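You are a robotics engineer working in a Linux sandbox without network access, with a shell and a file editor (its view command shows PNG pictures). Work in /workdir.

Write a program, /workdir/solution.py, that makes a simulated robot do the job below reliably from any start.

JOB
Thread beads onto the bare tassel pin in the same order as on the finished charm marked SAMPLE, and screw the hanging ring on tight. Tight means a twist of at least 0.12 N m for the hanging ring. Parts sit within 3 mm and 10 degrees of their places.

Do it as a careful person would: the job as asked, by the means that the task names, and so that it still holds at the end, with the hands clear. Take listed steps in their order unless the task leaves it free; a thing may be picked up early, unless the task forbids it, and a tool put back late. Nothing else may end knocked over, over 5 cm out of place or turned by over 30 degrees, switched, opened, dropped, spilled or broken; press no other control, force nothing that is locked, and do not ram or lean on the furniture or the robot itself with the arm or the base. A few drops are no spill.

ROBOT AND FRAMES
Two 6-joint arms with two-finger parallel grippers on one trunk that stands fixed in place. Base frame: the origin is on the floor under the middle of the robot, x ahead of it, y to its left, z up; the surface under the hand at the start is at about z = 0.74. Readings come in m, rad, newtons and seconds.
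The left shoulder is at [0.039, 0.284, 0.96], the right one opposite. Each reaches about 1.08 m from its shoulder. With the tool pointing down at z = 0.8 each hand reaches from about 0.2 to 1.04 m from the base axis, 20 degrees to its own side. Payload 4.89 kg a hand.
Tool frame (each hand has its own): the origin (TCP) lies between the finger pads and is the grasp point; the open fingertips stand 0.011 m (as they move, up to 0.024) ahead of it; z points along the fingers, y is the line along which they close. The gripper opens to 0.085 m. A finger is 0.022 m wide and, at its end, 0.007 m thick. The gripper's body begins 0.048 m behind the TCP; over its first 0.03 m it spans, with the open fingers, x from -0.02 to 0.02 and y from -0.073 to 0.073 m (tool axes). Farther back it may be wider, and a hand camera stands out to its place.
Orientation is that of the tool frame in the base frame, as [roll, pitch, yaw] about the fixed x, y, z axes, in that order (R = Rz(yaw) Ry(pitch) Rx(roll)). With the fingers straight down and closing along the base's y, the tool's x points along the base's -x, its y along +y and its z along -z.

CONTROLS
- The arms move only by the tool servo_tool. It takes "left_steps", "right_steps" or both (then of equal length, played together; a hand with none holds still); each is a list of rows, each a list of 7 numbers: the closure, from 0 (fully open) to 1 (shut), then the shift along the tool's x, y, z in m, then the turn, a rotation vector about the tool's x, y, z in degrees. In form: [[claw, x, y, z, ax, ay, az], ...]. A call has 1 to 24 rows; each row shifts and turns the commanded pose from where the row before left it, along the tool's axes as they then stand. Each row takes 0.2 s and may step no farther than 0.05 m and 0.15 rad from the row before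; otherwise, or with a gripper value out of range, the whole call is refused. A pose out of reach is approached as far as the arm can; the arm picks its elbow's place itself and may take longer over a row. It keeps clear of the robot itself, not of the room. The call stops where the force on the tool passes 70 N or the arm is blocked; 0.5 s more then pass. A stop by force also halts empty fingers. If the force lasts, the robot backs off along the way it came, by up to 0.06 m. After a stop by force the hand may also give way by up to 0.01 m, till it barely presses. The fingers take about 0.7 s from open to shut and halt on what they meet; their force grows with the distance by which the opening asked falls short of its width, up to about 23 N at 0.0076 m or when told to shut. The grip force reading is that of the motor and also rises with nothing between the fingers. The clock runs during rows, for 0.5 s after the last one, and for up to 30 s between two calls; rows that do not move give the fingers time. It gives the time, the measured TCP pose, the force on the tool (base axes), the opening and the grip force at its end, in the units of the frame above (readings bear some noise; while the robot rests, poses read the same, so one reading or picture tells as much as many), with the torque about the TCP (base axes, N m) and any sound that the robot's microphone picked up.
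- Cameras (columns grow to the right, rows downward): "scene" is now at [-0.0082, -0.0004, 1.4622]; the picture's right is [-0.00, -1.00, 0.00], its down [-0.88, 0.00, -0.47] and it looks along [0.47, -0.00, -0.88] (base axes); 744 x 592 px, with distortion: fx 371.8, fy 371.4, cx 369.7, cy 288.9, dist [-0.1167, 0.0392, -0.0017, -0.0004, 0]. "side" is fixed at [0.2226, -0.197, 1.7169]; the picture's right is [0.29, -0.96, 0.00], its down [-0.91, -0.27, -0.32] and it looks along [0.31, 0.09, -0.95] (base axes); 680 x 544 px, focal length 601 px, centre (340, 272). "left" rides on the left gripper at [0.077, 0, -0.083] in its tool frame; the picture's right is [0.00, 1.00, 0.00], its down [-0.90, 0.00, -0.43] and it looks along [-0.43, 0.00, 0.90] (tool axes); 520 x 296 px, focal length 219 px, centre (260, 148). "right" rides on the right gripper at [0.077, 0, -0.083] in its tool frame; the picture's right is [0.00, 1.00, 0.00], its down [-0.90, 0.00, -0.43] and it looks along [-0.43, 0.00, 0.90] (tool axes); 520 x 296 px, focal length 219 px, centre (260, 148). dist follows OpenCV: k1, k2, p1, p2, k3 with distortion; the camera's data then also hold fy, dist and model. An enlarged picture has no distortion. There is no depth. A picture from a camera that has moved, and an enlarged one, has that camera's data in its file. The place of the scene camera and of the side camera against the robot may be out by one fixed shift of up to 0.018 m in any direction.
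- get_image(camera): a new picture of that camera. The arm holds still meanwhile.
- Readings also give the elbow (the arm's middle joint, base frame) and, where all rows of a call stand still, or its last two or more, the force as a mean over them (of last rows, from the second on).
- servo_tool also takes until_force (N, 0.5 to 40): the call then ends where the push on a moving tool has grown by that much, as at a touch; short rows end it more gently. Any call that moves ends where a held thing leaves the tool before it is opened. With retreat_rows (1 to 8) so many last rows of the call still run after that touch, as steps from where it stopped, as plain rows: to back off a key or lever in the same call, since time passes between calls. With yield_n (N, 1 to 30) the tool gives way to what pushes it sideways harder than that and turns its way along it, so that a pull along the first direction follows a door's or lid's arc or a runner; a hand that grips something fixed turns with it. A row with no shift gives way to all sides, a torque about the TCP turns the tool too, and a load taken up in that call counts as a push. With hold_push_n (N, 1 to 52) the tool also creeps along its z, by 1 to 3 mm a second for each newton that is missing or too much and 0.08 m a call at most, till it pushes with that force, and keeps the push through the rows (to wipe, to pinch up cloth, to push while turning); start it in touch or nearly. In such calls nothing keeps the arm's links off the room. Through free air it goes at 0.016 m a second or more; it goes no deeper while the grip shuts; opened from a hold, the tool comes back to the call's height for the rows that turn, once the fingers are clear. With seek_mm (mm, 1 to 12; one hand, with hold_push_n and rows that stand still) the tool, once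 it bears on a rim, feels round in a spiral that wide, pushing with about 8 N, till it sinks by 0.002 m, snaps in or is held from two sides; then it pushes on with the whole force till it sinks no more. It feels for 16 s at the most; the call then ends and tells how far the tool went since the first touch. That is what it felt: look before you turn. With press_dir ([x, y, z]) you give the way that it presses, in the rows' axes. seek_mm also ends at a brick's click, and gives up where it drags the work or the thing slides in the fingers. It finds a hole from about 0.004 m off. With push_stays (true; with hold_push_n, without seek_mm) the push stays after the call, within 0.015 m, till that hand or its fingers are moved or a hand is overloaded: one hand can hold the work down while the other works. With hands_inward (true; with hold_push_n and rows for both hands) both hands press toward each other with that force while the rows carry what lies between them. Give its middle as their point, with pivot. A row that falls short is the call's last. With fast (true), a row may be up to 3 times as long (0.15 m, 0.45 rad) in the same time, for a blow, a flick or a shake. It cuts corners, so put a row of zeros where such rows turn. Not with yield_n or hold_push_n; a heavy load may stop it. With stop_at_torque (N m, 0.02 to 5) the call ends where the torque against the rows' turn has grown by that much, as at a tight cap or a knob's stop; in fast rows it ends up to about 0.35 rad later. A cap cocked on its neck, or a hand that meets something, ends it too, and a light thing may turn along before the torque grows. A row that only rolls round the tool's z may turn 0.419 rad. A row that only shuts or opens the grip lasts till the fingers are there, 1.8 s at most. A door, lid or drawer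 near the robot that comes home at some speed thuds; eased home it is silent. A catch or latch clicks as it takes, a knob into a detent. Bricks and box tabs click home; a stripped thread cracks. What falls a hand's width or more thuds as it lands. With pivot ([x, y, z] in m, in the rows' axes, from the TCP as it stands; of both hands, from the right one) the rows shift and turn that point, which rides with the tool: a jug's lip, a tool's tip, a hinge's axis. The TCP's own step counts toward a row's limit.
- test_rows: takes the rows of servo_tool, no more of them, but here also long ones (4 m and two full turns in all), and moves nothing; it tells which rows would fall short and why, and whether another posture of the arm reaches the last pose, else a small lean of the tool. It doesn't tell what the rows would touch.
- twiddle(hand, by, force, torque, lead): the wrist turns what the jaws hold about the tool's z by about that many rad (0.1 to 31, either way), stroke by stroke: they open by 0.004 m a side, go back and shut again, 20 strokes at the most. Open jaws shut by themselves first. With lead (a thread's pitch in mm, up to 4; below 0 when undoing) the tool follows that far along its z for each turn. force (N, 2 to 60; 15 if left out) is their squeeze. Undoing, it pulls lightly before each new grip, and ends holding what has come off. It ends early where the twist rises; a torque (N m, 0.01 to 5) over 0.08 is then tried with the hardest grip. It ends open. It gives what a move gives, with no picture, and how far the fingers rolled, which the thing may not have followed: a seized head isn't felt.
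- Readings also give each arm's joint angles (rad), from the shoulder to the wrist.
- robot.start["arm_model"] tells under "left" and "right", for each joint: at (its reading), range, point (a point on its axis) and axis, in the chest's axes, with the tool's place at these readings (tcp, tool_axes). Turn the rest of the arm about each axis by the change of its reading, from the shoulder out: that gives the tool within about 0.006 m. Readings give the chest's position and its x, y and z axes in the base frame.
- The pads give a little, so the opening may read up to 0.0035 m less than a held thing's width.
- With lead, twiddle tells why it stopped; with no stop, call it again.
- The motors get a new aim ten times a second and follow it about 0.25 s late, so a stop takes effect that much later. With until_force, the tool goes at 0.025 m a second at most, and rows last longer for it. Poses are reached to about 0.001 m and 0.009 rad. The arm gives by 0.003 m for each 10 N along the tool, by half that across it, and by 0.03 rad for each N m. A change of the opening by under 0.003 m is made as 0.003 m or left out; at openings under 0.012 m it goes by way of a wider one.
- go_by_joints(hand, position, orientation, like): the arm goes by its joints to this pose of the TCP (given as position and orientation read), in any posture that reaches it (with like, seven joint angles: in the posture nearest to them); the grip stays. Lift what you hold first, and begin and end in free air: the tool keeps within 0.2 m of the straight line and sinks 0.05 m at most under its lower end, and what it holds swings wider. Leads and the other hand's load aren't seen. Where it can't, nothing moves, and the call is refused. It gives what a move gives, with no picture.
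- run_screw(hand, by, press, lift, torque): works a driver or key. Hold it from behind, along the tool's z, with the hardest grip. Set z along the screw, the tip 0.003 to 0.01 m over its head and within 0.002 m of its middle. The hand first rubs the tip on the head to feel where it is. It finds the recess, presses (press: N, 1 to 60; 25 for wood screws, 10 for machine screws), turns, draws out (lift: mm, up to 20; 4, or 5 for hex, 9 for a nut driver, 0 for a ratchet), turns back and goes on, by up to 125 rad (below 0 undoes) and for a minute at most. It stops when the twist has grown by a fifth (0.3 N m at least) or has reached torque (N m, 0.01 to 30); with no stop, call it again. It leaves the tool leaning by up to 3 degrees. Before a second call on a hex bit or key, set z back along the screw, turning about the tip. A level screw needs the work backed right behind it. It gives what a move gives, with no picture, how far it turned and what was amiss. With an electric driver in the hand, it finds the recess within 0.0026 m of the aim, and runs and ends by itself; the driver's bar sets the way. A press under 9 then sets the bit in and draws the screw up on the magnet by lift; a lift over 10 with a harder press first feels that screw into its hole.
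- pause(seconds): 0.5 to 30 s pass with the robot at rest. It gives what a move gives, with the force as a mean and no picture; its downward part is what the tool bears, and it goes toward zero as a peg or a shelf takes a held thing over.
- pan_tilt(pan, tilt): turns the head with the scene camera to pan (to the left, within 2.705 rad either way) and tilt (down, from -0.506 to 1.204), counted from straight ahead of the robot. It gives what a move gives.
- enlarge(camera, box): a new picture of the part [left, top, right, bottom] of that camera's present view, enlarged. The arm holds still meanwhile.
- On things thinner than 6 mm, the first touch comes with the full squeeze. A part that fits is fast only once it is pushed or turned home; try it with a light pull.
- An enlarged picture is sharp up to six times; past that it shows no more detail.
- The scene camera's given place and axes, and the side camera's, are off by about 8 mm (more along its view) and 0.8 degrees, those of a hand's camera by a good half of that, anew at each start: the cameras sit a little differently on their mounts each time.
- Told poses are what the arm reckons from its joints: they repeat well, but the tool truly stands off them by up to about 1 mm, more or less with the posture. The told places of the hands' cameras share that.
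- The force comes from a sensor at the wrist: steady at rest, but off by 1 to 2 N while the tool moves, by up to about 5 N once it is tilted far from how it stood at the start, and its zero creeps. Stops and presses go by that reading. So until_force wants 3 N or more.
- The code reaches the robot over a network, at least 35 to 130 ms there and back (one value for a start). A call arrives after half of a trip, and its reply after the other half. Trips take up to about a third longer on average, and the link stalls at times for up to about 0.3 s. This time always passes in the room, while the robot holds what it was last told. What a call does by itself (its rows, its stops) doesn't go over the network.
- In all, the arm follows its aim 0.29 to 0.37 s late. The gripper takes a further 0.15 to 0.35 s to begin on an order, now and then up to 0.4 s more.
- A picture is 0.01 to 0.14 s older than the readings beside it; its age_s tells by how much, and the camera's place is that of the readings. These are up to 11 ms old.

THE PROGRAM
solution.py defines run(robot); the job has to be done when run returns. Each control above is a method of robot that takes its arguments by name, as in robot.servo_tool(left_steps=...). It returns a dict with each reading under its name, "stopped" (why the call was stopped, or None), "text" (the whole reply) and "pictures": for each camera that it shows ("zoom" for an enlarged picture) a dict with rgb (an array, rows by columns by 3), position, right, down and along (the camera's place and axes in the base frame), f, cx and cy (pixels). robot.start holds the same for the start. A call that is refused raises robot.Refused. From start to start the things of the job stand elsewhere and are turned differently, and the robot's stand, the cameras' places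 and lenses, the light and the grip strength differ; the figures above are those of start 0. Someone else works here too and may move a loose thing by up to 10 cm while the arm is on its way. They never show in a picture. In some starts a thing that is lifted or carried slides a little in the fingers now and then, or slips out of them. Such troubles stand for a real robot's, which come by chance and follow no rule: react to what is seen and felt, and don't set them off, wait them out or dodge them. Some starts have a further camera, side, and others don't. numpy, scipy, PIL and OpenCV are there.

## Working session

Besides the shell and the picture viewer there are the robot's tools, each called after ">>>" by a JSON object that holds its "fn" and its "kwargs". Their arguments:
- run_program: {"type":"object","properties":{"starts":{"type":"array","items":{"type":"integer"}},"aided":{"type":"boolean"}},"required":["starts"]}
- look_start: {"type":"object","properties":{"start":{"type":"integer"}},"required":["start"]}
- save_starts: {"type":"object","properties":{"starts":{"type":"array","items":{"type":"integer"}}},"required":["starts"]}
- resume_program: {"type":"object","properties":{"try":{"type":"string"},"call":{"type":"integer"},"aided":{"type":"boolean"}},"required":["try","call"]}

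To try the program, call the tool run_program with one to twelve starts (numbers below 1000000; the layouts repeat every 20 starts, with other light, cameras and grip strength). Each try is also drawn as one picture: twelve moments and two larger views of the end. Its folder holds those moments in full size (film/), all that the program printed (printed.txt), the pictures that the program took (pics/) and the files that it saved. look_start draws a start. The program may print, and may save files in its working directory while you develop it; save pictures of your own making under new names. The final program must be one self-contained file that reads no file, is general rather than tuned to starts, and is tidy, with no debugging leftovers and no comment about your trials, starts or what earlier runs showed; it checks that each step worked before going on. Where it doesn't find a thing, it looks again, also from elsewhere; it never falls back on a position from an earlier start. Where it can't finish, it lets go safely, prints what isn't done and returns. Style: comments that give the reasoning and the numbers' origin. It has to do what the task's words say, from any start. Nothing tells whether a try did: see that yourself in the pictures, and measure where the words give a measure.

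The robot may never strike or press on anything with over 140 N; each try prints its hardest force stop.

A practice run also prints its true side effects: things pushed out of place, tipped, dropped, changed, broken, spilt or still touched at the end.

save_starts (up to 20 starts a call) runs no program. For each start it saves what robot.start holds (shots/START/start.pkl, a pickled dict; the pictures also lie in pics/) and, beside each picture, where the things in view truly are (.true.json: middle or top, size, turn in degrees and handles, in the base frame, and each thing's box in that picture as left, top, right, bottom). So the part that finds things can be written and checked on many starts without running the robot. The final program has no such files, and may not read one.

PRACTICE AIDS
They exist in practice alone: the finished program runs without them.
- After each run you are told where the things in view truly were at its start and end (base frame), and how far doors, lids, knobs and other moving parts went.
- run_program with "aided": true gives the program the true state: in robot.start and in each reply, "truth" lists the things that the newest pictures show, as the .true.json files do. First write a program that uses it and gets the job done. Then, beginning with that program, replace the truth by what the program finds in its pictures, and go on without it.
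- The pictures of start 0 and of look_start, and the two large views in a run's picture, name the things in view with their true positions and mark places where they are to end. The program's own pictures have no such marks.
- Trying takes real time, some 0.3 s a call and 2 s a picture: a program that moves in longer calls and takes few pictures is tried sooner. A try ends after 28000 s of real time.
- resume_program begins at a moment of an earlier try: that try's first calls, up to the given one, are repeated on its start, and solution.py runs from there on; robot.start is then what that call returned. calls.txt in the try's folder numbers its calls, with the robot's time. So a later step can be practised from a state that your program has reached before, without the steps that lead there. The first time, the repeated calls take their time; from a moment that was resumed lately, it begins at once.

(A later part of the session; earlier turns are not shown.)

```bash
cd /workdir; python3 -c "
import cv2,numpy as np,pickle
for g in range(5):
    ims=[]
    for s in range(g*4,g*4+4):
        d=pickle.load(open(f'shots/{s}/start.pkl','rb'))
        im=d['pictures']['scene']['rgb'][:,:,::-1].copy()
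        im=cv2.resize(im,(744,592))
        cv2.putText(im,str(s),(10,30),0,1,(0,0,255),2)
        ims.append(im)
        print(s,d['pictures']['scene']['rgb'].shape,list(d['pictures'].keys()),d['left_position'],d['right_position'],d.get('chest position'),d.get('head pan, tilt'), d['pictures']['scene']['position'],d['pictures']['scene']['f'], d['pictures']['left']['f'],d['pictures']['left']['rgb'].shape)
    cv2.imwrite(f'dev/scenes{g}.png',np.vstack([np.hstack(ims[:2]),np.hstack(ims[2:])]))
"
python3 -c "
import pickle
d=pickle.load(open('shots/3/start.pkl','rb'))
print(d['text']); print(d['arm_model'])
"
python3 -c "
import json,glob
for s in range(12,20):
    seen={}
    for c in ['scene','side','left','right']:
        try: d=json.load(open(f'shots/{s}/pics/000_{c}.true.json'))
        except: continue
        for t in d['things']:
            seen[(t['name'],tuple(t['centre']))]=t
    print('---',s)
    for k,t in sorted(seen.items()):
        if 'bead' in t['name'] or 'ring' in t['name'] or 'pin' in t['name'] or 'charm' in t['name']:
          print('  ',t['name'],t['centre'],t['yaw'],t['tilt'])
"
```

```text
0 (592, 744, 3) ['scene', 'right', 'left', 'side'] [0.6357, 0.1967, 1.0924] [0.5548, -0.3261, 1.089] [-0.0, 0.0001, 0.96] [-0.005, 1.08] [-8.2000e-03 -4.0000e-04  1.4622e+00] 371.8 219.2 (296, 520, 3)
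1 (592, 744, 3) ['scene', 'right', 'left', 'side'] [0.473, 0.0351, 1.1362] [0.4859, -0.3798, 1.0589] [0.0, -0.0, 0.96] [-0.159, 0.843] [ 0.0103 -0.0154  1.4832] 374.7 219.2 (296, 520, 3)
2 (592, 744, 3) ['scene', 'right', 'left', 'side'] [0.5294, 0.181, 1.0694] [0.5764, -0.2819, 1.1362] [-0.0001, 0.0, 0.96] [-0.34, 0.923] [ 1.0000e-04 -3.0500e-02  1.4755e+00] 441.0 219.2 (296, 520, 3)
3 (592, 744, 3) ['scene', 'right', 'left', 'side'] [0.4881, 0.3841, 1.102] [0.596, -0.0604, 1.0502] [-0.0001, -0.0001, 0.9598] None [0.2171 0.1824 1.597 ] 721.9 219.2 (296, 520, 3)
4 (592, 744, 3) ['scene', 'right', 'left', 'side'] [0.529, 0.1857, 1.1475] [0.5097, -0.2333, 1.056] [-0.0, 0.0, 0.96] [-0.194, 0.86] [ 0.0084 -0.0184  1.4814] 431.9 219.2 (296, 520, 3)
5 (592, 744, 3) ['scene', 'right', 'left', 'side'] [0.5279, 0.1893, 1.0581] [0.5626, -0.2642, 1.1211] [0.0, 0.0001, 0.9599] [-0.063, 0.911] [ 0.0061 -0.0058  1.4766] 371.4 219.2 (296, 520, 3)
6 (592, 744, 3) ['scene', 'right', 'left', 'side'] [0.5604, -0.021, 1.0779] [0.4077, -0.385, 1.0705] [-0.0, 0.0, 0.9599] [-0.447, 1.002] [-0.0095 -0.0367  1.4686] 328.0 219.2 (296, 520, 3)
7 (592, 744, 3) ['scene', 'right', 'left', 'side'] [0.5447, 0.1312, 1.1395] [0.5504, -0.3736, 1.0614] [-0.0002, 0.0001, 0.9598] [0.03, 0.862] [0.01   0.0029 1.4812] 328.2 219.2 (296, 520, 3)
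8 (592, 744, 3) ['scene', 'right', 'left', 'side'] [0.6031, 0.1949, 1.1103] [0.503, -0.3261, 1.1571] [0.0002, 0.0, 0.9599] [-0.241, 1.021] [-0.0052 -0.0198  1.4671] 381.6 219.2 (296, 520, 3)
9 (592, 744, 3) ['scene', 'right', 'left', 'side'] [0.5595, 0.0268, 1.0658] [0.3995, -0.3927, 1.1218] [0.0002, 0.0001, 0.9601] None [ 0.0773 -0.3711  1.6373] 721.9 219.2 (296, 520, 3)
10 (592, 744, 3) ['scene', 'right', 'left', 'side'] [0.5572, 0.0638, 1.0657] [0.4459, -0.3389, 1.125] [-0.0002, -0.0, 0.9599] [-0.18, 0.916] [ 0.0046 -0.0165  1.4762] 421.6 219.2 (296, 520, 3)
11 (592, 744, 3) ['scene', 'right', 'left', 'side'] [0.5602, 0.0177, 1.0963] [0.3648, -0.4254, 1.057] [-0.0001, 0.0001, 0.9598] [-0.257, 0.956] [-2.0000e-04 -2.2500e-02  1.4726e+00] 349.0 219.2 (296, 520, 3)
12 (592, 744, 3) ['scene', 'right', 'left', 'side'] [0.5176, 0.4346, 1.0771] [0.558, -0.0486, 1.0904] [0.0001, -0.0001, 0.96] None [0.1601 0.2058 1.5484] 678.5 219.2 (296, 520, 3)
13 (592, 744, 3) ['scene', 'right', 'left', 'side'] [0.5598, -0.0319, 1.062] [0.394, -0.3986, 1.106] [-0.0001, 0.0001, 0.9599] [-0.344, 1.009] [-0.0066 -0.0284  1.4681] 384.5 219.2 (296, 520, 3)
14 (592, 744, 3) ['scene', 'right', 'left', 'side'] [0.5553, 0.0738, 1.0968] [0.6576, -0.4604, 1.0629] [0.0001, 0.0001, 0.9601] None [0.8702 0.1854 1.6453] 682.3 219.2 (296, 520, 3)
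15 (592, 744, 3) ['scene', 'right', 'left', 'side'] [0.4706, 0.0622, 1.1367] [0.4251, -0.3657, 1.1578] [0.0001, 0.0, 0.9598] None [ 0.0395 -0.3531  1.5675] 694.2 219.2 (296, 520, 3)
16 (592, 744, 3) ['scene', 'right', 'left', 'side'] [0.5274, 0.1885, 1.0917] [0.5771, -0.2773, 1.0634] [0.0002, -0.0001, 0.96] [-0.138, 0.963] [ 1.200e-03 -1.210e-02  1.472e+00] 330.2 219.2 (296, 520, 3)
17 (592, 744, 3) ['scene', 'right', 'left', 'side'] [0.5409, 0.148, 1.1365] [0.5866, -0.4153, 1.0726] [-0.0001, -0.0001, 0.9602] [-0.45, 0.918] [-0.0034 -0.04    1.4761] 350.8 219.2 (296, 520, 3)
18 (592, 744, 3) ['scene', 'right', 'left', 'side'] [0.4719, 0.0483, 1.1494] [0.5359, -0.4283, 1.076] [-0.0, 0.0, 0.9599] [-0.473, 0.991] [-0.0096 -0.0392  1.4696] 323.4 219.2 (296, 520, 3)
19 (592, 744, 3) ['scene', 'right', 'left', 'side'] [0.5926, 0.1676, 1.123] [0.6575, -0.3171, 1.0513] [0.0001, 0.0002, 0.9601] None [ 0.1952 -0.4056  1.6602] 721.9 219.2 (296, 520, 3)
time_s: 0.0
left_position: [0.4881, 0.3841, 1.102]
left_orientation: [-3.142, 0.0, -3.141]
left_contact_force: [0.0, 0.0, 0.0]
left_torque: [0.0, 0.0, 0.0]
left_finger_gap: 0.0853
left_finger_force: 0.0
left_joint angles: [-0.234, -0.195, 0.0, 1.85, 1.655, 1.571, -0.232]
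left_elbow: [-0.0179, 0.3939, 1.3771]
right_position: [0.596, -0.0604, 1.0502]
right_orientation: [3.141, 0.0, 3.141]
right_contact_force: [0.0, 0.0, 0.0]
right_torque: [0.0, 0.0, 0.0]
right_finger_gap: 0.0853
right_finger_force: 0.0
right_joint angles: [0.382, 0.349, 0.0, 1.395, 1.742, 1.571, 0.382]
right_elbow: [0.192, -0.359, 1.359]
chest position: [-0.0001, -0.0001, 0.9598]
chest axes: [[1.0, 0.0, 0.0], [0.0, 1.0, 0.0], [0.0, 0.0, 1.0]]
{'left': {'at': [-0.23318, -0.19478, 0.0, 1.8497, 1.65475, 1.5708, -0.233], 'range': [[-2.96706, 2.96706], [-1.65806, 1.95477], [0.0, 0.0], [0.03491, 2.86234], [-1.15192, 4.76475], [-2.96706, 2.96706], [-3.05433, 3.05433]], 'point': [[0.06, 0.42, 0.0], [0.0919, 0.2857, 0.0], [0.0919, 0.2857, 0.0], [-0.0184, 0.3942, 0.417], [0.3616, 0.4845, 0.384], [0.391, 0.3609, 0.384], [0.4883, 0.384, 0.284]], 'axis': [[0.0, 0.0, -1.0], [-0.2311, 0.9729, 0.0], [0.0, 0.0, 0.0], [-0.2311, 0.9729, 0.0], [0.2311, -0.9729, 0.0], [0.9729, 0.2311, -0.0001], [0.0001, 0.0, 1.0]], 'slides': [False, False, False, False, False, False, False], 'tcp': [0.4882, 0.384, 0.142], 'tool_axes': [[-1.0, -0.0003, 0.0001], [-0.0003, 1.0, 0.0], [-0.0001, 0.0, -1.0]]}, 'right': {'at': [0.3817, 0.34837, 0.0, 1.39417, 1.74201, 1.5701, 0.38153], 'range': [[-2.96706, 2.96706], [-1.65806, 1.95477], [0.0, 0.0], [0.03491, 2.86234], [-1.15192, 4.76475], [-2.96706, 2.96706], [-3.05433, 3.05433]], 'point': [[0.06, -0.42, 0.0], [0.0086, -0.2919, 0.0], [0.0086, -0.2919, 0.0], [0.192, -0.3595, 0.3995], [0.5505, -0.2156, 0.3324], [0.5032, -0.0978, 0.3324], [0.5959, -0.0605, 0.2324]], 'axis': [[0.0, 0.0, 1.0], [-0.3724, 0.9281, 0.0], [0.0, 0.0, 0.0], [-0.3724, 0.9281, 0.0], [0.3724, -0.9281, 0.0], [-0.9281, -0.3724, 0.0006], [-0.0009, 0.0005, -1.0]], 'slides': [False, False, False, False,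 False, False, False], 'tcp': [0.5958, -0.0604, 0.0903], 'tool_axes': [[-1.0, -0.0001, 0.0009], [-0.0001, 1.0, 0.0005], [-0.0009, 0.0005, -1.0]]}}
--- 12
   black disc bead [0.952, 0.331, 0.744] -97.0 0
   finished charm [0.734, 0.465, 0.885] -45.0 0
   gold spacer bead [0.588, 0.263, 0.744] -142.0 0
   gold spacer bead [0.777, 0.187, 0.744] 37.0 0
   green jade bead [0.836, 0.221, 0.747] 52.0 0
   hanging ring [0.609, 0.325, 0.757] -25.0 0
   long amber bead [0.93, -0.07, 0.755] 124.0 0
   red barrel bead [0.707, 0.39, 0.749] -79.0 0
   rose quartz bead [0.87, 0.388, 0.75] 52.0 0
   tassel pin [0.812, 0.303, 0.871] -45.0 0
   white disc bead [0.76, 0.131, 0.744] -94.0 0
--- 13
   bead board [0.418, -0.255, 0.743] -88.0 0
   black disc bead [0.383, -0.052, 0.744] -16.0 0
   blue barrel bead [0.354, -0.254, 0.755] 92.0 0
   finished charm [0.548, 0.11, 0.885] -90.0 0
   gold spacer bead [0.399, 0.118, 0.744] 180.0 0
   gold spacer bead [0.512, -0.447, 0.744] 81.0 0
   green jade bead [0.274, -0.081, 0.747] 133.0 0
   hanging ring [0.609, -0.142, 0.757] 160.0 0
   long amber bead [0.507, -0.408, 0.755] -91.0 0
   purple amethyst bead [0.419, -0.315, 0.756] 92.0 0
   red barrel bead [0.323, -0.199, 0.755] -78.0 0
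   rose quartz bead [0.574, -0.051, 0.75] -106.0 0
   tassel pin [0.488, -0.06, 0.871] -90.0 0
   white disc bead [0.555, -0.237, 0.744] -137.0 0
--- 14
   bead board [0.667, -0.298, 0.743] -85.0 0
   black disc bead [0.727, -0.367, 0.75] 44.0 0
   blue barrel bead [0.603, -0.301, 0.755] 95.0 0
   finished charm [0.748, 0.06, 0.885] -90.0 0
   gold spacer bead [0.493, -0.171, 0.744] -2.0 0
   gold spacer bead [0.589, -0.004, 0.744] -42.0 0
   green jade bead [0.608, 0.107, 0.747] -22.0 0
   hanging ring [0.597, -0.143, 0.757] 44.0 0
   long amber bead [0.494, -0.415, 0.755] 9.0 0
   purple amethyst bead [0.67, -0.358, 0.756] 95.0 0
   red barrel bead [0.736, -0.16, 0.749] 108.0 0
   rose quartz bead [0.626, -0.245, 0.756] 14.0 0
   tassel pin [0.688, -0.11, 0.871] -90.0 0
   white disc bead [0.533, -0.108, 0.744] 139.0 0
--- 15
   bead board [0.548, -0.255, 0.743] -90.0 0
   black disc bead [0.563, 0.055, 0.744] -25.0 0
   blue barrel bead [0.484, -0.252, 0.755] 90.0 0
   finished charm [0.648, 0.11, 0.885] -90.0 0
   gold spacer bead [0.405, -0.252, 0.744] -133.0 0
   gold spacer bead [0.501, -0.019, 0.744] -62.0 0
   green jade bead [0.676, -0.042, 0.747] 147.0 0
   hanging ring [0.418, -0.364, 0.757] -112.0 0
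   long amber bead [0.665, -0.386, 0.755] -108.0 0
   purple amethyst bead [0.546, -0.316, 0.756] 90.0 0
   red barrel bead [0.703, 0.015, 0.749] 120.0 0
   rose quartz bead [0.513, -0.079, 0.75] -63.0 0
   tassel pin [0.588, -0.06, 0.871] -90.0 0
   white disc bead [0.771, -0.226, 0.744] -162.0 0
--- 16
   bead board [0.498, -0.255, 0.743] -90.0 0
   black disc bead [0.354, -0.175, 0.744] -69.0 0
   blue barrel bead [0.434, -0.252, 0.755] 90.0 0
   finished charm [0.598, 0.11, 0.885] -90.0 0
   gold spacer bead [0.429, -0.056, 0.744] 55.0 0
   gold spacer bead [0.466, -0.104, 0.744] -93.0 0
   green jade bead [0.466, 0.103, 0.747] 91.0 0
   hanging ring [0.429, 0.211, 0.757] -149.0 0
   long amber bead [0.658, -0.058, 0.755] -76.0 0
   purple amethyst bead [0.496, -0.316, 0.756] 90.0 0
   red barrel bead [0.624, -0.136, 0.749] -52.0 0
   rose quartz bead [0.384, -0.112, 0.75] -149.0 0
   tassel pin [0.538, -0.06, 0.871] -90.0 0
   white disc bead [0.629, -0.005, 0.744] -116.0 0
--- 17
   bead board [0.598, -0.305, 0.743] -90.0 0
   black disc bead [0.588, -0.007, 0.744] -154.0 0
   blue barrel bead [0.534, -0.302, 0.755] 90.0 0
   finished charm [0.698, 0.06, 0.885] -90.0 0
   gold spacer bead [0.497, -0.102, 0.744] -59.0 0
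   gold spacer bead [0.545, 0.002, 0.744] 8.0 0
   green jade bead [0.5, 0.026, 0.747] -87.0 0
   hanging ring [0.714, -0.079, 0.757] 155.0 0
   long amber bead [0.563, -0.468, 0.755] 71.0 0
   purple amethyst bead [0.596, -0.366, 0.756] 90.0 0
   red barrel bead [0.462, -0.435, 0.749] -115.0 0
   rose quartz bead [0.795, -0.216, 0.75] -41.0 0
   tassel pin [0.638, -0.11, 0.871] -90.0 0
   white disc bead [0.528, -0.152, 0.744] 35.0 0
--- 18
   bead board [0.448, -0.305, 0.743] -90.0 0
   black disc bead [0.35, 0.005, 0.744] 41.0 0
   blue barrel bead [0.384, -0.302, 0.755] 90.0 0
   finished charm [0.548, 0.06, 0.885] -90.0 0
   gold spacer bead [0.351, -0.09, 0.744] 134.0 0
   gold spacer bead [0.452, 0.04, 0.744] 16.0 0
   green jade bead [0.323, -0.202, 0.747] 127.0 0
   hanging ring [0.4, -0.067, 0.757] -11.0 0
   long amber bead [0.572, -0.243, 0.752] 96.0 95
   purple amethyst bead [0.446, -0.366, 0.756] 90.0 0
   red barrel bead [0.459, -0.467, 0.749] -157.0 0
   rose quartz bead [0.572, -0.107, 0.75] 55.0 0
   tassel pin [0.488, -0.11, 0.871] -90.0 0
   white disc bead [0.695, -0.341, 0.744] -98.0 0
--- 19
   bead board [0.639, -0.259, 0.743] -92.0 0
   black disc bead [0.668, 0.038, 0.744] 101.0 0
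   blue barrel bead [0.575, -0.254, 0.755] 88.0 0
   finished charm [0.748, 0.11, 0.885] -90.0 0
   gold spacer bead [0.578, -0.053, 0.744] -68.0 0
   gold spacer bead [0.678, -0.405, 0.744] -98.0 0
   green jade bead [0.796, -0.062, 0.747] -4.0 0
   hanging ring [0.625, 0.02, 0.757] -36.0 0
   long amber bead [0.559, 0.086, 0.755] 148.0 0
   purple amethyst bead [0.635, -0.319, 0.756] 88.0 0
   red barrel bead [0.836, -0.197, 0.749] -175.0 0
   rose quartz bead [0.631, -0.109, 0.75] 123.0 0
   tassel pin [0.688, -0.06, 0.871] -90.0 0
   white disc bead [0.554, -0.299, 0.75] 18.0 0
```

View /workdir/dev/scenes0.png

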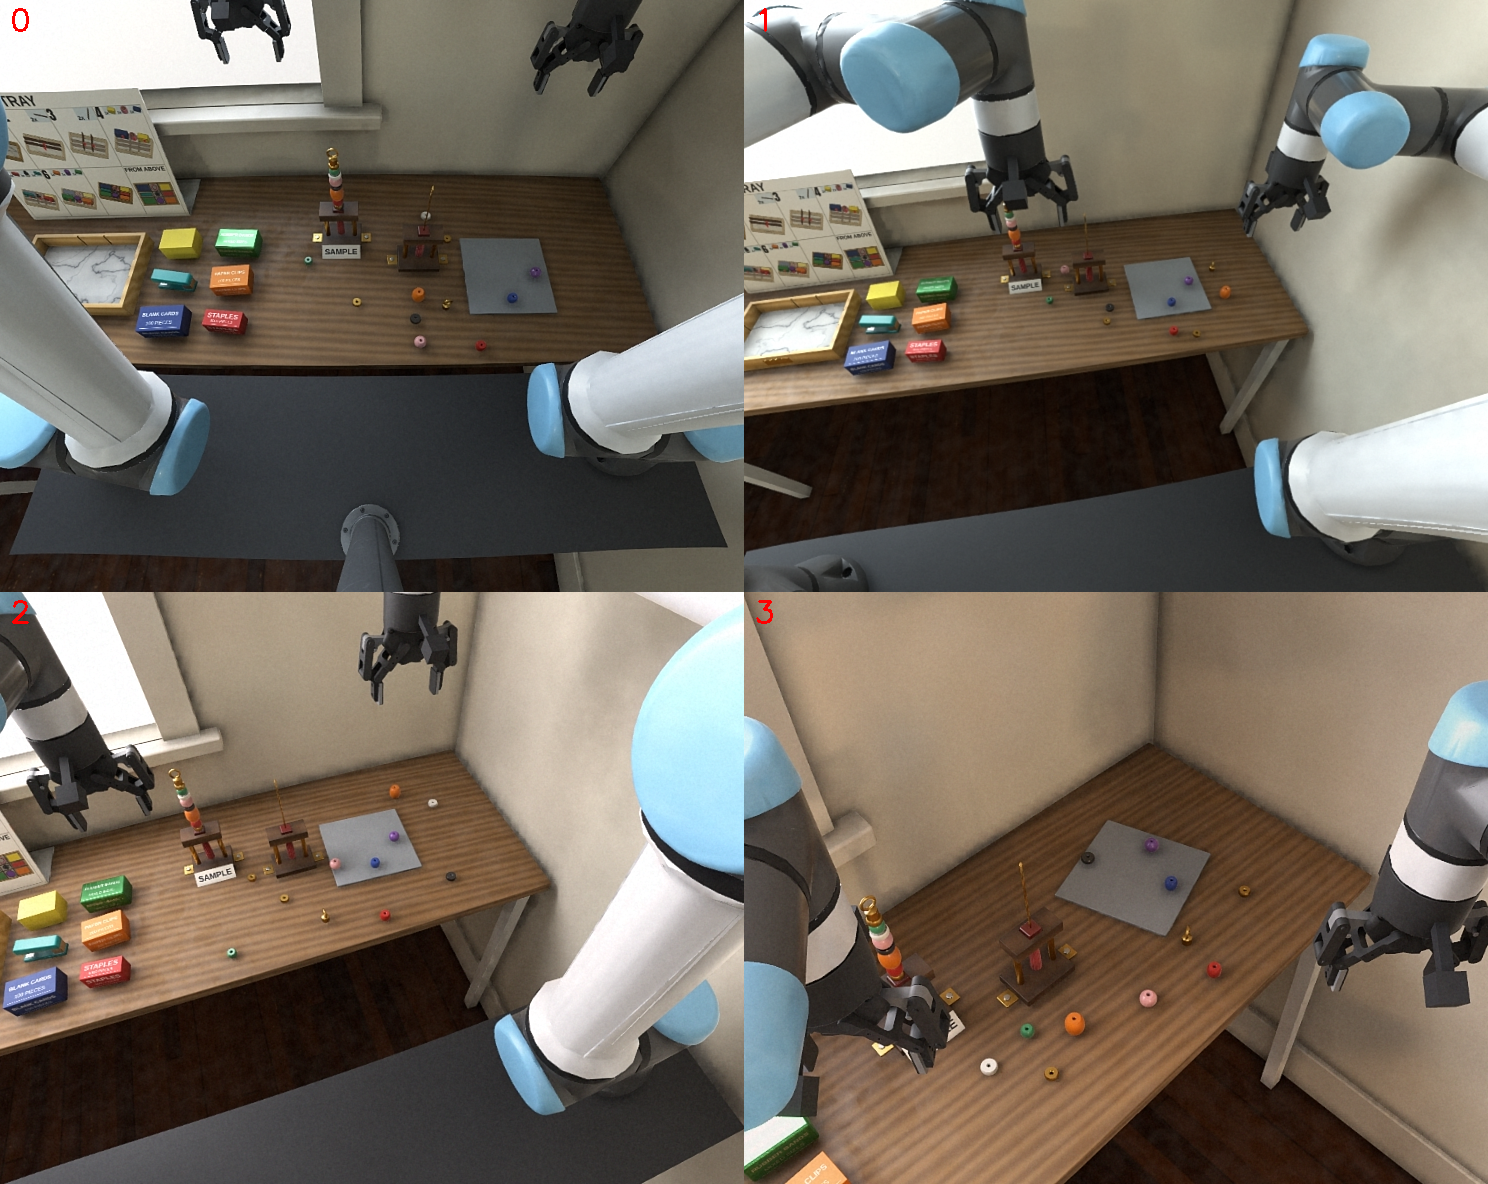

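View /workdir/dev/scenes3.png

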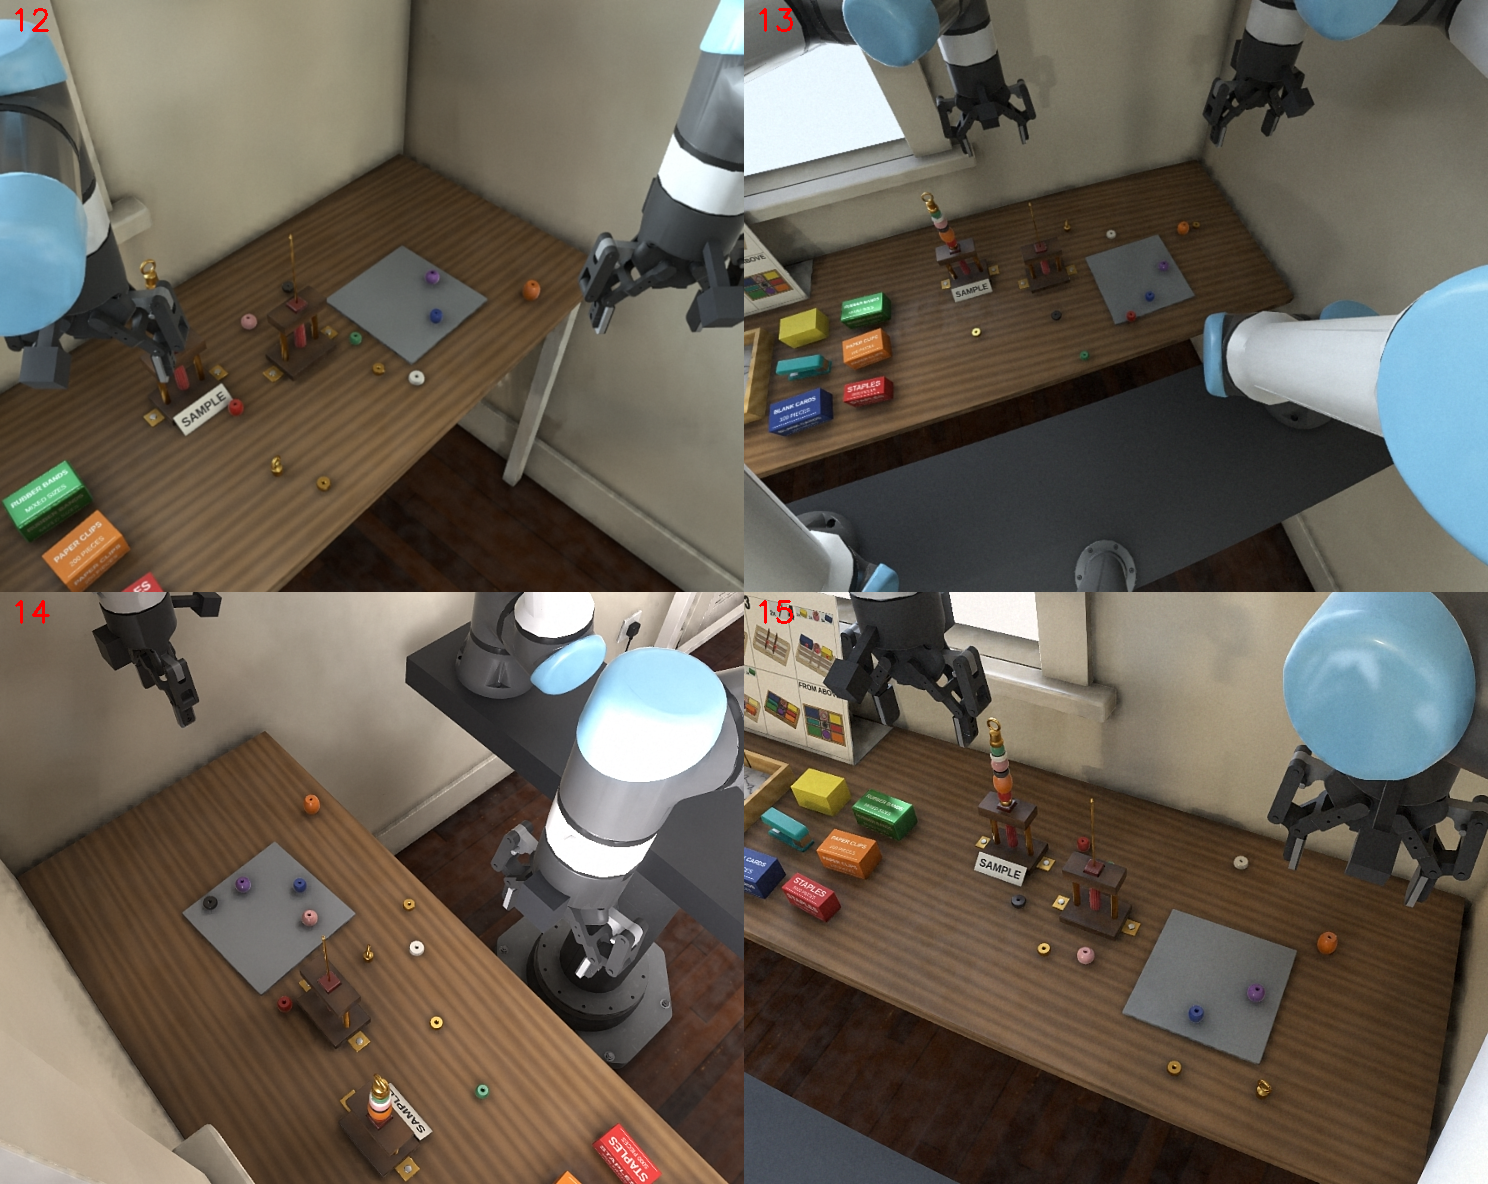

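```bash
cd /workdir; cat > solution.py <<'EOF'
import numpy as np, cv2, pickle
from scipy.spatial.transform import Rotation as Rot

def proj(p, X):
    d = np.asarray(X) - p['position']
    z = d @ p['along']
    x, y = d @ p['right'] / z, d @ p['down'] / z
    if 'dist' in p:
        k1,k2,p1,p2,k3 = p['dist']; r2=x*x+y*y
        s=1+k1*r2+k2*r2*r2+k3*r2**3
        x,y = x*s+2*p1*x*y+p2*(r2+2*x*x), y*s+p1*(r2+2*y*y)+2*p2*x*y
    return np.array([p['cx']+p['f']*x, p['cy']+p.get('fy',p['f'])*y])

def run(robot):
    st = robot.start
    print(st.keys())
    print(st['truth'])
    T = {t['name']: t for t in st['truth']} if isinstance(st['truth'], list) else None
    sc = st['pictures']['scene']
    for name, h in (('finished charm', 62), ('tassel pin', 62), ('hanging ring', 40)):
        u, v = proj(sc, T[name]['centre'])
        r = robot.enlarge(camera='scene', box=[int(u-h), int(v-h), int(u+h), int(v+h)])
        print(name, r.keys(), {k: (v.shape if k == 'rgb' else v) for k, v in r['pictures']['zoom'].items()})
        print(r['text'])
    r = robot.get_image(camera='right')
    print(r.keys(), r['text'])
    r = robot.enlarge(camera='right', box=[300, 0, 520, 120])
    print({k: (v.shape if k == 'rgb' else v) for k, v in r['pictures']['zoom'].items()})
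    r = robot.servo_tool(right_steps=[[0, 0.03, 0, 0, 0, 0, 0]]*4)
    print(r.keys(), r['text'], r['pictures'].keys())
    r = robot.test_rows(right_steps=[[0, 0.3, 0, 0, 0, 0, 0]]*4)
    print(r)
EOF
```

```text
(no output)
```

>>> {"fn": "run_program", "kwargs": {"starts": [0], "aided": true}}

```text
start 0: the program ran to its end; ended at 2 s after 7 calls; force stops 0; side effects: none; picture: runs/002_start0/film.png
truly, at the start (base frame, m): gold spacer bead middle [0.332, 0.024, 0.744], turned 106.0 degrees; red barrel bead middle [0.232, -0.222, 0.749], turned 159.0 degrees; long amber bead middle [0.344, -0.104, 0.755], turned -123.0 degrees; black disc bead middle [0.294, -0.096, 0.744], turned 155.0 degrees; rose quartz bead middle [0.243, -0.102, 0.75], turned -45.0 degrees; white disc bead middle [0.557, -0.137, 0.744], turned -44.0 degrees; green jade bead middle [0.432, 0.132, 0.747], turned -100.0 degrees; gold spacer bead middle [0.49, -0.181, 0.744], turned -105.0 degrees; hanging ring middle [0.322, -0.162, 0.757], turned 96.0 degrees; finished charm middle [0.498, 0.06, 0.885], turned -90.0 degrees; tassel pin middle [0.438, -0.11, 0.871], turned -90.0 degrees; purple amethyst bead middle [0.396, -0.365, 0.756], turned 90.0 degrees; bead board middle [0.398, -0.305, 0.743], turned -90.0 degrees; rubber band tin middle [0.473, 0.29, 0.761], turned -93.0 degrees; blue barrel bead middle [0.334, -0.302, 0.755], turned 90.0 degrees; paper clip box middle [0.378, 0.29, 0.76], turned -86.0 degrees
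truly, at the end (base frame, m): gold spacer bead middle [0.332, 0.024, 0.744], turned 106.0 degrees; red barrel bead middle [0.232, -0.222, 0.749], turned 159.0 degrees; long amber bead middle [0.344, -0.104, 0.755], turned -123.0 degrees; black disc bead middle [0.294, -0.096, 0.744], turned 155.0 degrees; rose quartz bead middle [0.243, -0.102, 0.75], turned -45.0 degrees; white disc bead middle [0.557, -0.137, 0.744], turned -44.0 degrees; green jade bead middle [0.432, 0.132, 0.747], turned -100.0 degrees; gold spacer bead middle [0.49, -0.181, 0.744], turned -105.0 degrees; hanging ring middle [0.322, -0.162, 0.757], turned 96.0 degrees; finished charm middle [0.498, 0.06, 0.885], turned -90.0 degrees; purple amethyst bead middle [0.396, -0.365, 0.756], turned 90.0 degrees; tassel pin middle [0.438, -0.11, 0.871], turned -90.0 degrees; bead board middle [0.398, -0.305, 0.743], turned -90.0 degrees; blue barrel bead middle [0.334, -0.302, 0.755], turned 90.0 degrees; rubber band tin middle [0.473, 0.29, 0.761], turned -93.0 degrees; paper clip box middle [0.378, 0.29, 0.76], turned -86.0 degrees
: the arm can't take that pose from this posture; short by 0.02 m and 0.0 rad; another posture of the arm reaches the last pose)", 'truth': [{'name': 'gold spacer bead', 'centre': [0.332, 0.024, 0.744], 'size': [0.019, 0.019, 0.009], 'yaw': 106.0, 'tilt': 0, 'foot_top_z': [0.74, 0.749]}, {'name': 'red barrel bead', 'centre': [0.232, -0.222, 0.749], 'size': [0.021, 0.021, 0.018], 'yaw': 159.0, 'tilt': 0, 'foot_top_z': [0.74, 0.758]}, {'name': 'long amber bead', 'centre': [0.344, -0.104, 0.755], 'size': [0.027, 0.027, 0.03], 'yaw': -123.0, 'tilt': 0, 'foot_top_z': [0.74, 0.77]}, {'name': 'black disc bead', 'centre': [0.294, -0.096, 0.744], 'size': [0.023, 0.023, 0.009], 'yaw':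 155.0, 'tilt': 0, 'foot_top_z': [0.74, 0.749]}, {'name': 'rose quartz bead', 'centre': [0.243, -0.102, 0.75], 'size': [0.024, 0.024, 0.02], 'yaw': -45.0, 'tilt': 0, 'foot_top_z': [0.74, 0.76]}, {'name': 'white disc bead', 'centre': [0.557, -0.137, 0.744], 'size': [0.023, 0.023, 0.009], 'yaw': -44.0, 'tilt': 0, 'foot_top_z': [0.74, 0.749]}, {'name': 'green jade bead', 'centre': [0.432, 0.132, 0.747], 'size': [0.019, 0.019, 0.014], 'yaw': -100.0, 'tilt': 0, 'foot_top_z': [0.74, 0.754]}, {'name': 'gold spacer bead', 'centre': [0.49, -0.181, 0.744], 'size': [0.019, 0.019, 0.009], 'yaw': -105.0, 'tilt': 0, 'foot_top_z': [0.74, 0.749]}, {'name': 'hanging ring', 'centre': [0.322, -0.162, 0.757], 'size': [0.02, 0.015, 0.035], 'yaw': 96.0, 'tilt': 0, 'foot_top_z': [0.74, 0.775]}, {'name': 'finished charm', 'centre': [0.498, 0.06, 0.885], 'size': [0.027, 0.027, 0.242], 'yaw': -90.0, 'tilt': 0, 'foot_top_z': [0.764, 1.006]}, {'name': 'purple amethyst bead', 'centre': [0.396, -0.365, 0.756], 'size': [0.024, 0.024, 0.02], 'yaw': 90.0, 'tilt': 0, 'foot_top_z': [0.746, 0.766]}, {'name': 'tassel pin', 'centre': [0.438, -0.11, 0.871], 'size': [0.022, 0.022, 0.213], 'yaw': -90.0, 'tilt': 0, 'foot_top_z': [0.764, 0.977]}, {'name': 'bead board', 'centre': [0.398, -0.305, 0.743], 'size': [0.19, 0.19, 0.006], 'yaw': -90.0, 'tilt': 0, 'foot_top_z': [0.74, 0.746]}, {'name': 'blue barrel bead', 'centre': [0.334, -0.302, 0.755], 'size': [0.021, 0.021, 0.018], 'yaw': 90.0, 'tilt': 0, 'foot_top_z': [0.746, 0.764]}, {'name': 'rubber band tin', 'centre': [0.473, 0.29, 0.761], 'size': [0.092, 0.052, 0.042], 'yaw': -93.0, 'tilt': 0, 'foot_top_z': [0.74, 0.782]}, {'name': 'paper clip box', 'centre': [0.378, 0.29, 0.76], 'size': [0.08, 0.05, 0.04], 'yaw': -86.0, 'tilt': 0, 'foot_top_z': [0.74, 0.78]}],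 'pictures': {}}
```

```bash
cd /workdir; ls -R runs/002_start0 | head -50; cat runs/002_start0/calls.txt; cut -c1-700 runs/002_start0/printed.txt | tail -n +3 | grep -v "^left_\|^right_\|^chest\|^head"
```

```text
runs/002_start0:
calls.txt
film
film.png
pics
printed.txt
solution.py

runs/002_start0/film:
00_0s.png
01_0s.png
02_0s.png
03_0s.png
04_0s.png
05_0s.png
06_2s.png
07_2s.png
08_2s.png
09_2s.png
10_2s.png
11_2s.png

runs/002_start0/pics:
000_left.json
000_left.png
000_right.json
000_right.png
000_scene.json
000_scene.png
000_side.json
000_side.png
001_zoom.json
001_zoom.png
002_zoom.json
002_zoom.png
003_zoom.json
003_zoom.png
004_right.json
004_right.png
005_zoom.json
005_zoom.png
1 0.1 s enlarge
2 0.1 s enlarge
3 0.2 s enlarge
4 0.3 s get_image
5 0.3 s enlarge
6 1.9 s servo_tool
7 1.9 s test_rows
finished charm dict_keys(['stopped', 'text', '4.63 times; it has an f, cx and cy of its own', 'truth', 'pictures']) {'position': array([-8.2000e-03, -4.0000e-04,  1.4622e+00]), 'right': array([-0.0052, -1.    ,  0.    ]), 'down': array([-0.8824,  0.0045, -0.4704]), 'along': array([ 0.4704, -0.0024, -0.8824]), 'f': 1719.8, 'cx': 522.4, 'cy': 705.3, 'age_s': 0.076, 'rgb': (590, 744, 3)}
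4.63 times; it has an f, cx and cy of its own
tassel pin dict_keys(['stopped', 'text', '4.65 times; it has an f, cx and cy of its own', 'truth', 'pictures']) {'position': array([-8.2000e-03, -4.0000e-04,  1.4622e+00]), 'right': array([-0.0052, -1.    ,  0.    ]), 'down': array([-0.8824,  0.0046, -0.4704]), 'along': array([ 0.4704, -0.0024, -0.8824]), 'f': 1729.6, 'cx': 113.2, 'cy': 575.1, 'age_s': 0.07, 'rgb': (590, 744, 3)}
4.65 times; it has an f, cx and cy of its own
hanging ring dict_keys(['stopped', 'text', '7.26 times; it has an f, cx and cy of its own', 'truth', 'pictures']) {'position': array([-8.2000e-03, -5.0000e-04,  1.4622e+00]), 'right': array([-0.0052, -1.    ,  0.    ]), 'down': array([-0.8824,  0.0046, -0.4704]), 'along': array([ 0.4704, -0.0024, -0.8824]), 'f': 2700.5, 'cx': -181.7, 'cy': 160.6, 'age_s': 0.073, 'rgb': (590, 744, 3)}
7.26 times; it has an f, cx and cy of its own
dict_keys(['stopped', 'text', 'taken', 'truth', 'pictures']) taken
{'position': array([ 0.4774, -0.3267,  1.1722]), 'right': array([-2.e-04,  1.e+00, -6.e-04]), 'down': array([9.026e-01, 4.000e-04, 4.306e-01]), 'along': array([ 4.306e-01, -5.000e-04, -9.026e-01]), 'f': 518.1, 'cx': -94.5, 'cy': 349.8, 'age_s': 0.091, 'rgb': (296, 520, 3)}
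dict_keys(['stopped', 'text', 'time_s', 'left_position', 'left_orientation', 'left_contact_force', 'left_torque', 'left_finger_gap', 'left_finger_force', 'left_joint angles', 'left_elbow', 'right_position', 'right_orientation', 'right_contact_force', 'right_torque', 'right_finger_gap', 'right_finger_force', 'right_joint angles', 'right_elbow', "right joints allow a turn about the tool's z of", 'chest position', 'chest axes', 'head pan, tilt', 'truth', 'pictures']) time_s: 1.9
right joints allow a turn about the tool's z of: [3.142, -2.793]
{'stopped': None, 'text': "right hand would fall short: row 1, 2, 3, 4 (row 1: the arm can't take that pose from this posture; short by 0.02 m and 0.0 rad; another posture of the arm reaches the last pose)", 'right hand would fall short': "row 1, 2, 3, 4 (row 1: the arm can't take that pose from this posture; short by 0.02 m and 0.0 rad; another posture of the arm reaches the last pose)", 'truth': [{'name': 'gold spacer bead', 'centre': [0.332, 0.024, 0.744], 'size': [0.019, 0.019, 0.009], 'yaw': 106.0, 'tilt': 0, 'foot_top_z': [0.74, 0.749]}, {'name': 'red barrel bead', 'centre': [0.232, -0.222, 0.749], 'size': [0.021, 0.021, 0.018], 'yaw': 159.0, 'tilt': 0, 'foot_top_z': [0.74, 0.758]}, {'
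```

```bash
cd /workdir; python3 -c "
import cv2,numpy as np
d='runs/002_start0/pics/'
a=[cv2.imread(d+f'00{i}_zoom.png') for i in (1,2,3,5)]
a[3]=cv2.resize(a[3],(744,424)); a[3]=np.vstack([a[3],np.zeros((166,744,3),np.uint8)])
cv2.imwrite('dev/v.png',np.vstack([np.hstack(a[:2]),np.hstack(a[2:])]))
"
```

```text
(no output)
```

View /workdir/dev/v.png

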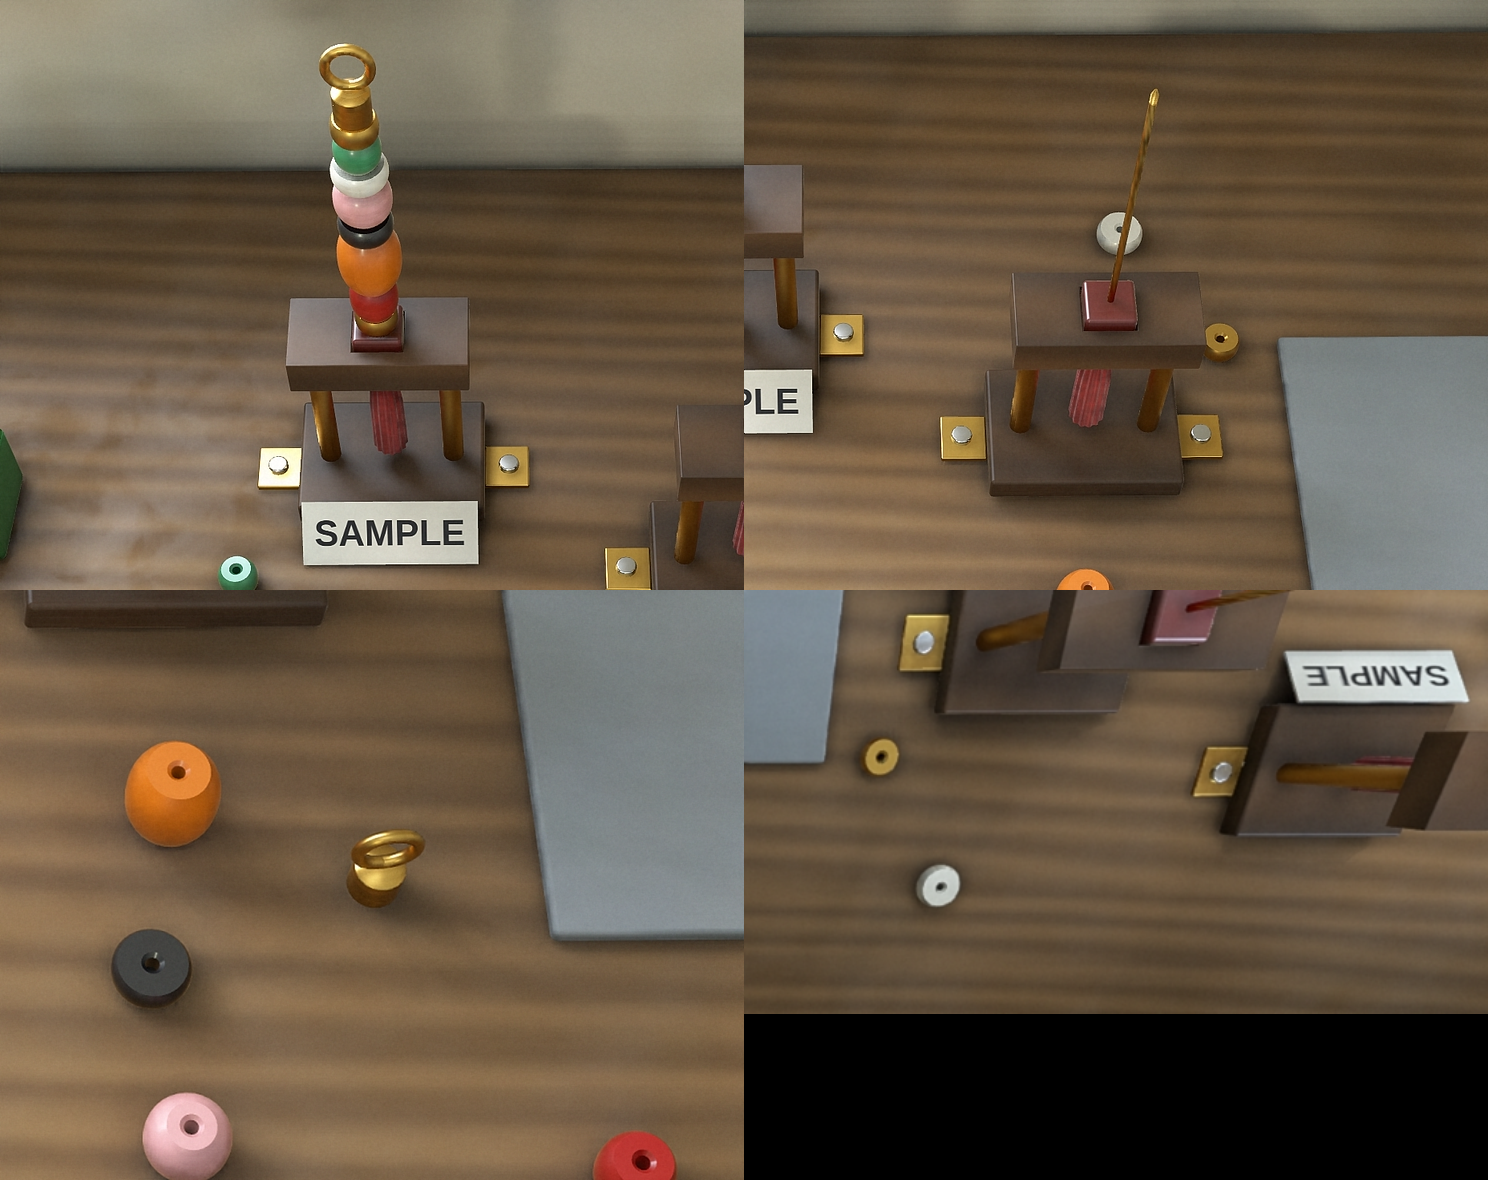

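```bash
cd /workdir; cat > dev/common.py <<'EOF'
import numpy as np, cv2, pickle, json, glob
def proj(p, X):
    d = np.asarray(X,float) - np.asarray(p['position'])
    z = d @ np.asarray(p['along'])
    x, y = d @ np.asarray(p['right']) / z, d @ np.asarray(p['down']) / z
    if 'dist' in p:
        k1,k2,p1,p2,k3 = p['dist']; r2=x*x+y*y
        s=1+k1*r2+k2*r2*r2+k3*r2**3
        x,y = x*s+2*p1*x*y+p2*(r2+2*x*x), y*s+p1*(r2+2*y*y)+2*p2*x*y
    return np.stack([p['cx']+p['f']*x, p['cy']+p.get('fy',p['f'])*y],-1)
def load(s): return pickle.load(open(f'/workdir/shots/{s}/start.pkl','rb'))
def truth(s):
    seen={}
    for c in ['scene','side','left','right']:
        try: d=json.load(open(f'/workdir/shots/{s}/pics/000_{c}.true.json'))
        except Exception: continue
        for t in d['things']: seen[(t['name'],tuple(t['centre']))]=t
    return list(seen.values())
def tile(ims,n,size=None):
    if size: ims=[cv2.resize(i,size,interpolation=cv2.INTER_AREA if i.shape[1]>size[0] else cv2.INTER_CUBIC) for i in ims]
    h=max(i.shape[0] for i in ims); w=max(i.shape[1] for i in ims)
    rows=(len(ims)+n-1)//n
    out=np.zeros((rows*h,n*w,3),np.uint8)
    for k,i in enumerate(ims): out[k//n*h:k//n*h+i.shape[0],k%n*w:k%n*w+i.shape[1]]=i
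    return out
def pic(path):
    p=json.load(open(path[:-4]+'.json'))
    p={k:(np.array(v) if isinstance(v,list) else v) for k,v in p.items()}
    p['rgb']=cv2.imread(path)[:,:,::-1].copy()
    return p
EOF
python3 -c "
import sys; sys.path.insert(0,'dev')
from common import *
ims=[]
for s in range(20):
    d=load(s); T={t['name']:t for t in truth(s)}
    p=d['pictures']['scene']; c=np.array(T['finished charm']['centre']); c[2]=0.92
    u,v=proj(p,c); h=p['f']*0.11/np.linalg.norm(c-p['position'])
    M=np.array([[1,0,-(u-h/2)],[0,1,-(v-h)]])*(300/(2*h))
    im=cv2.warpAffine(p['rgb'][:,:,::-1],M,(150,300),flags=cv2.INTER_CUBIC)
    cv2.putText(im,str(s),(5,20),0,.7,(0,0,255),2); ims.append(im)
cv2.imwrite('dev/v.png',tile(ims,10))
ims=[]
for s in range(20):
    im=load(s)['pictures']['side']['rgb'][:,:,::-1].copy(); cv2.putText(im,str(s),(5,40),0,1.5,(0,0,255),3); ims.append(im)
cv2.imwrite('dev/v2.png',tile(ims,5,(340,272)))
"
```

```text
(no output)
```

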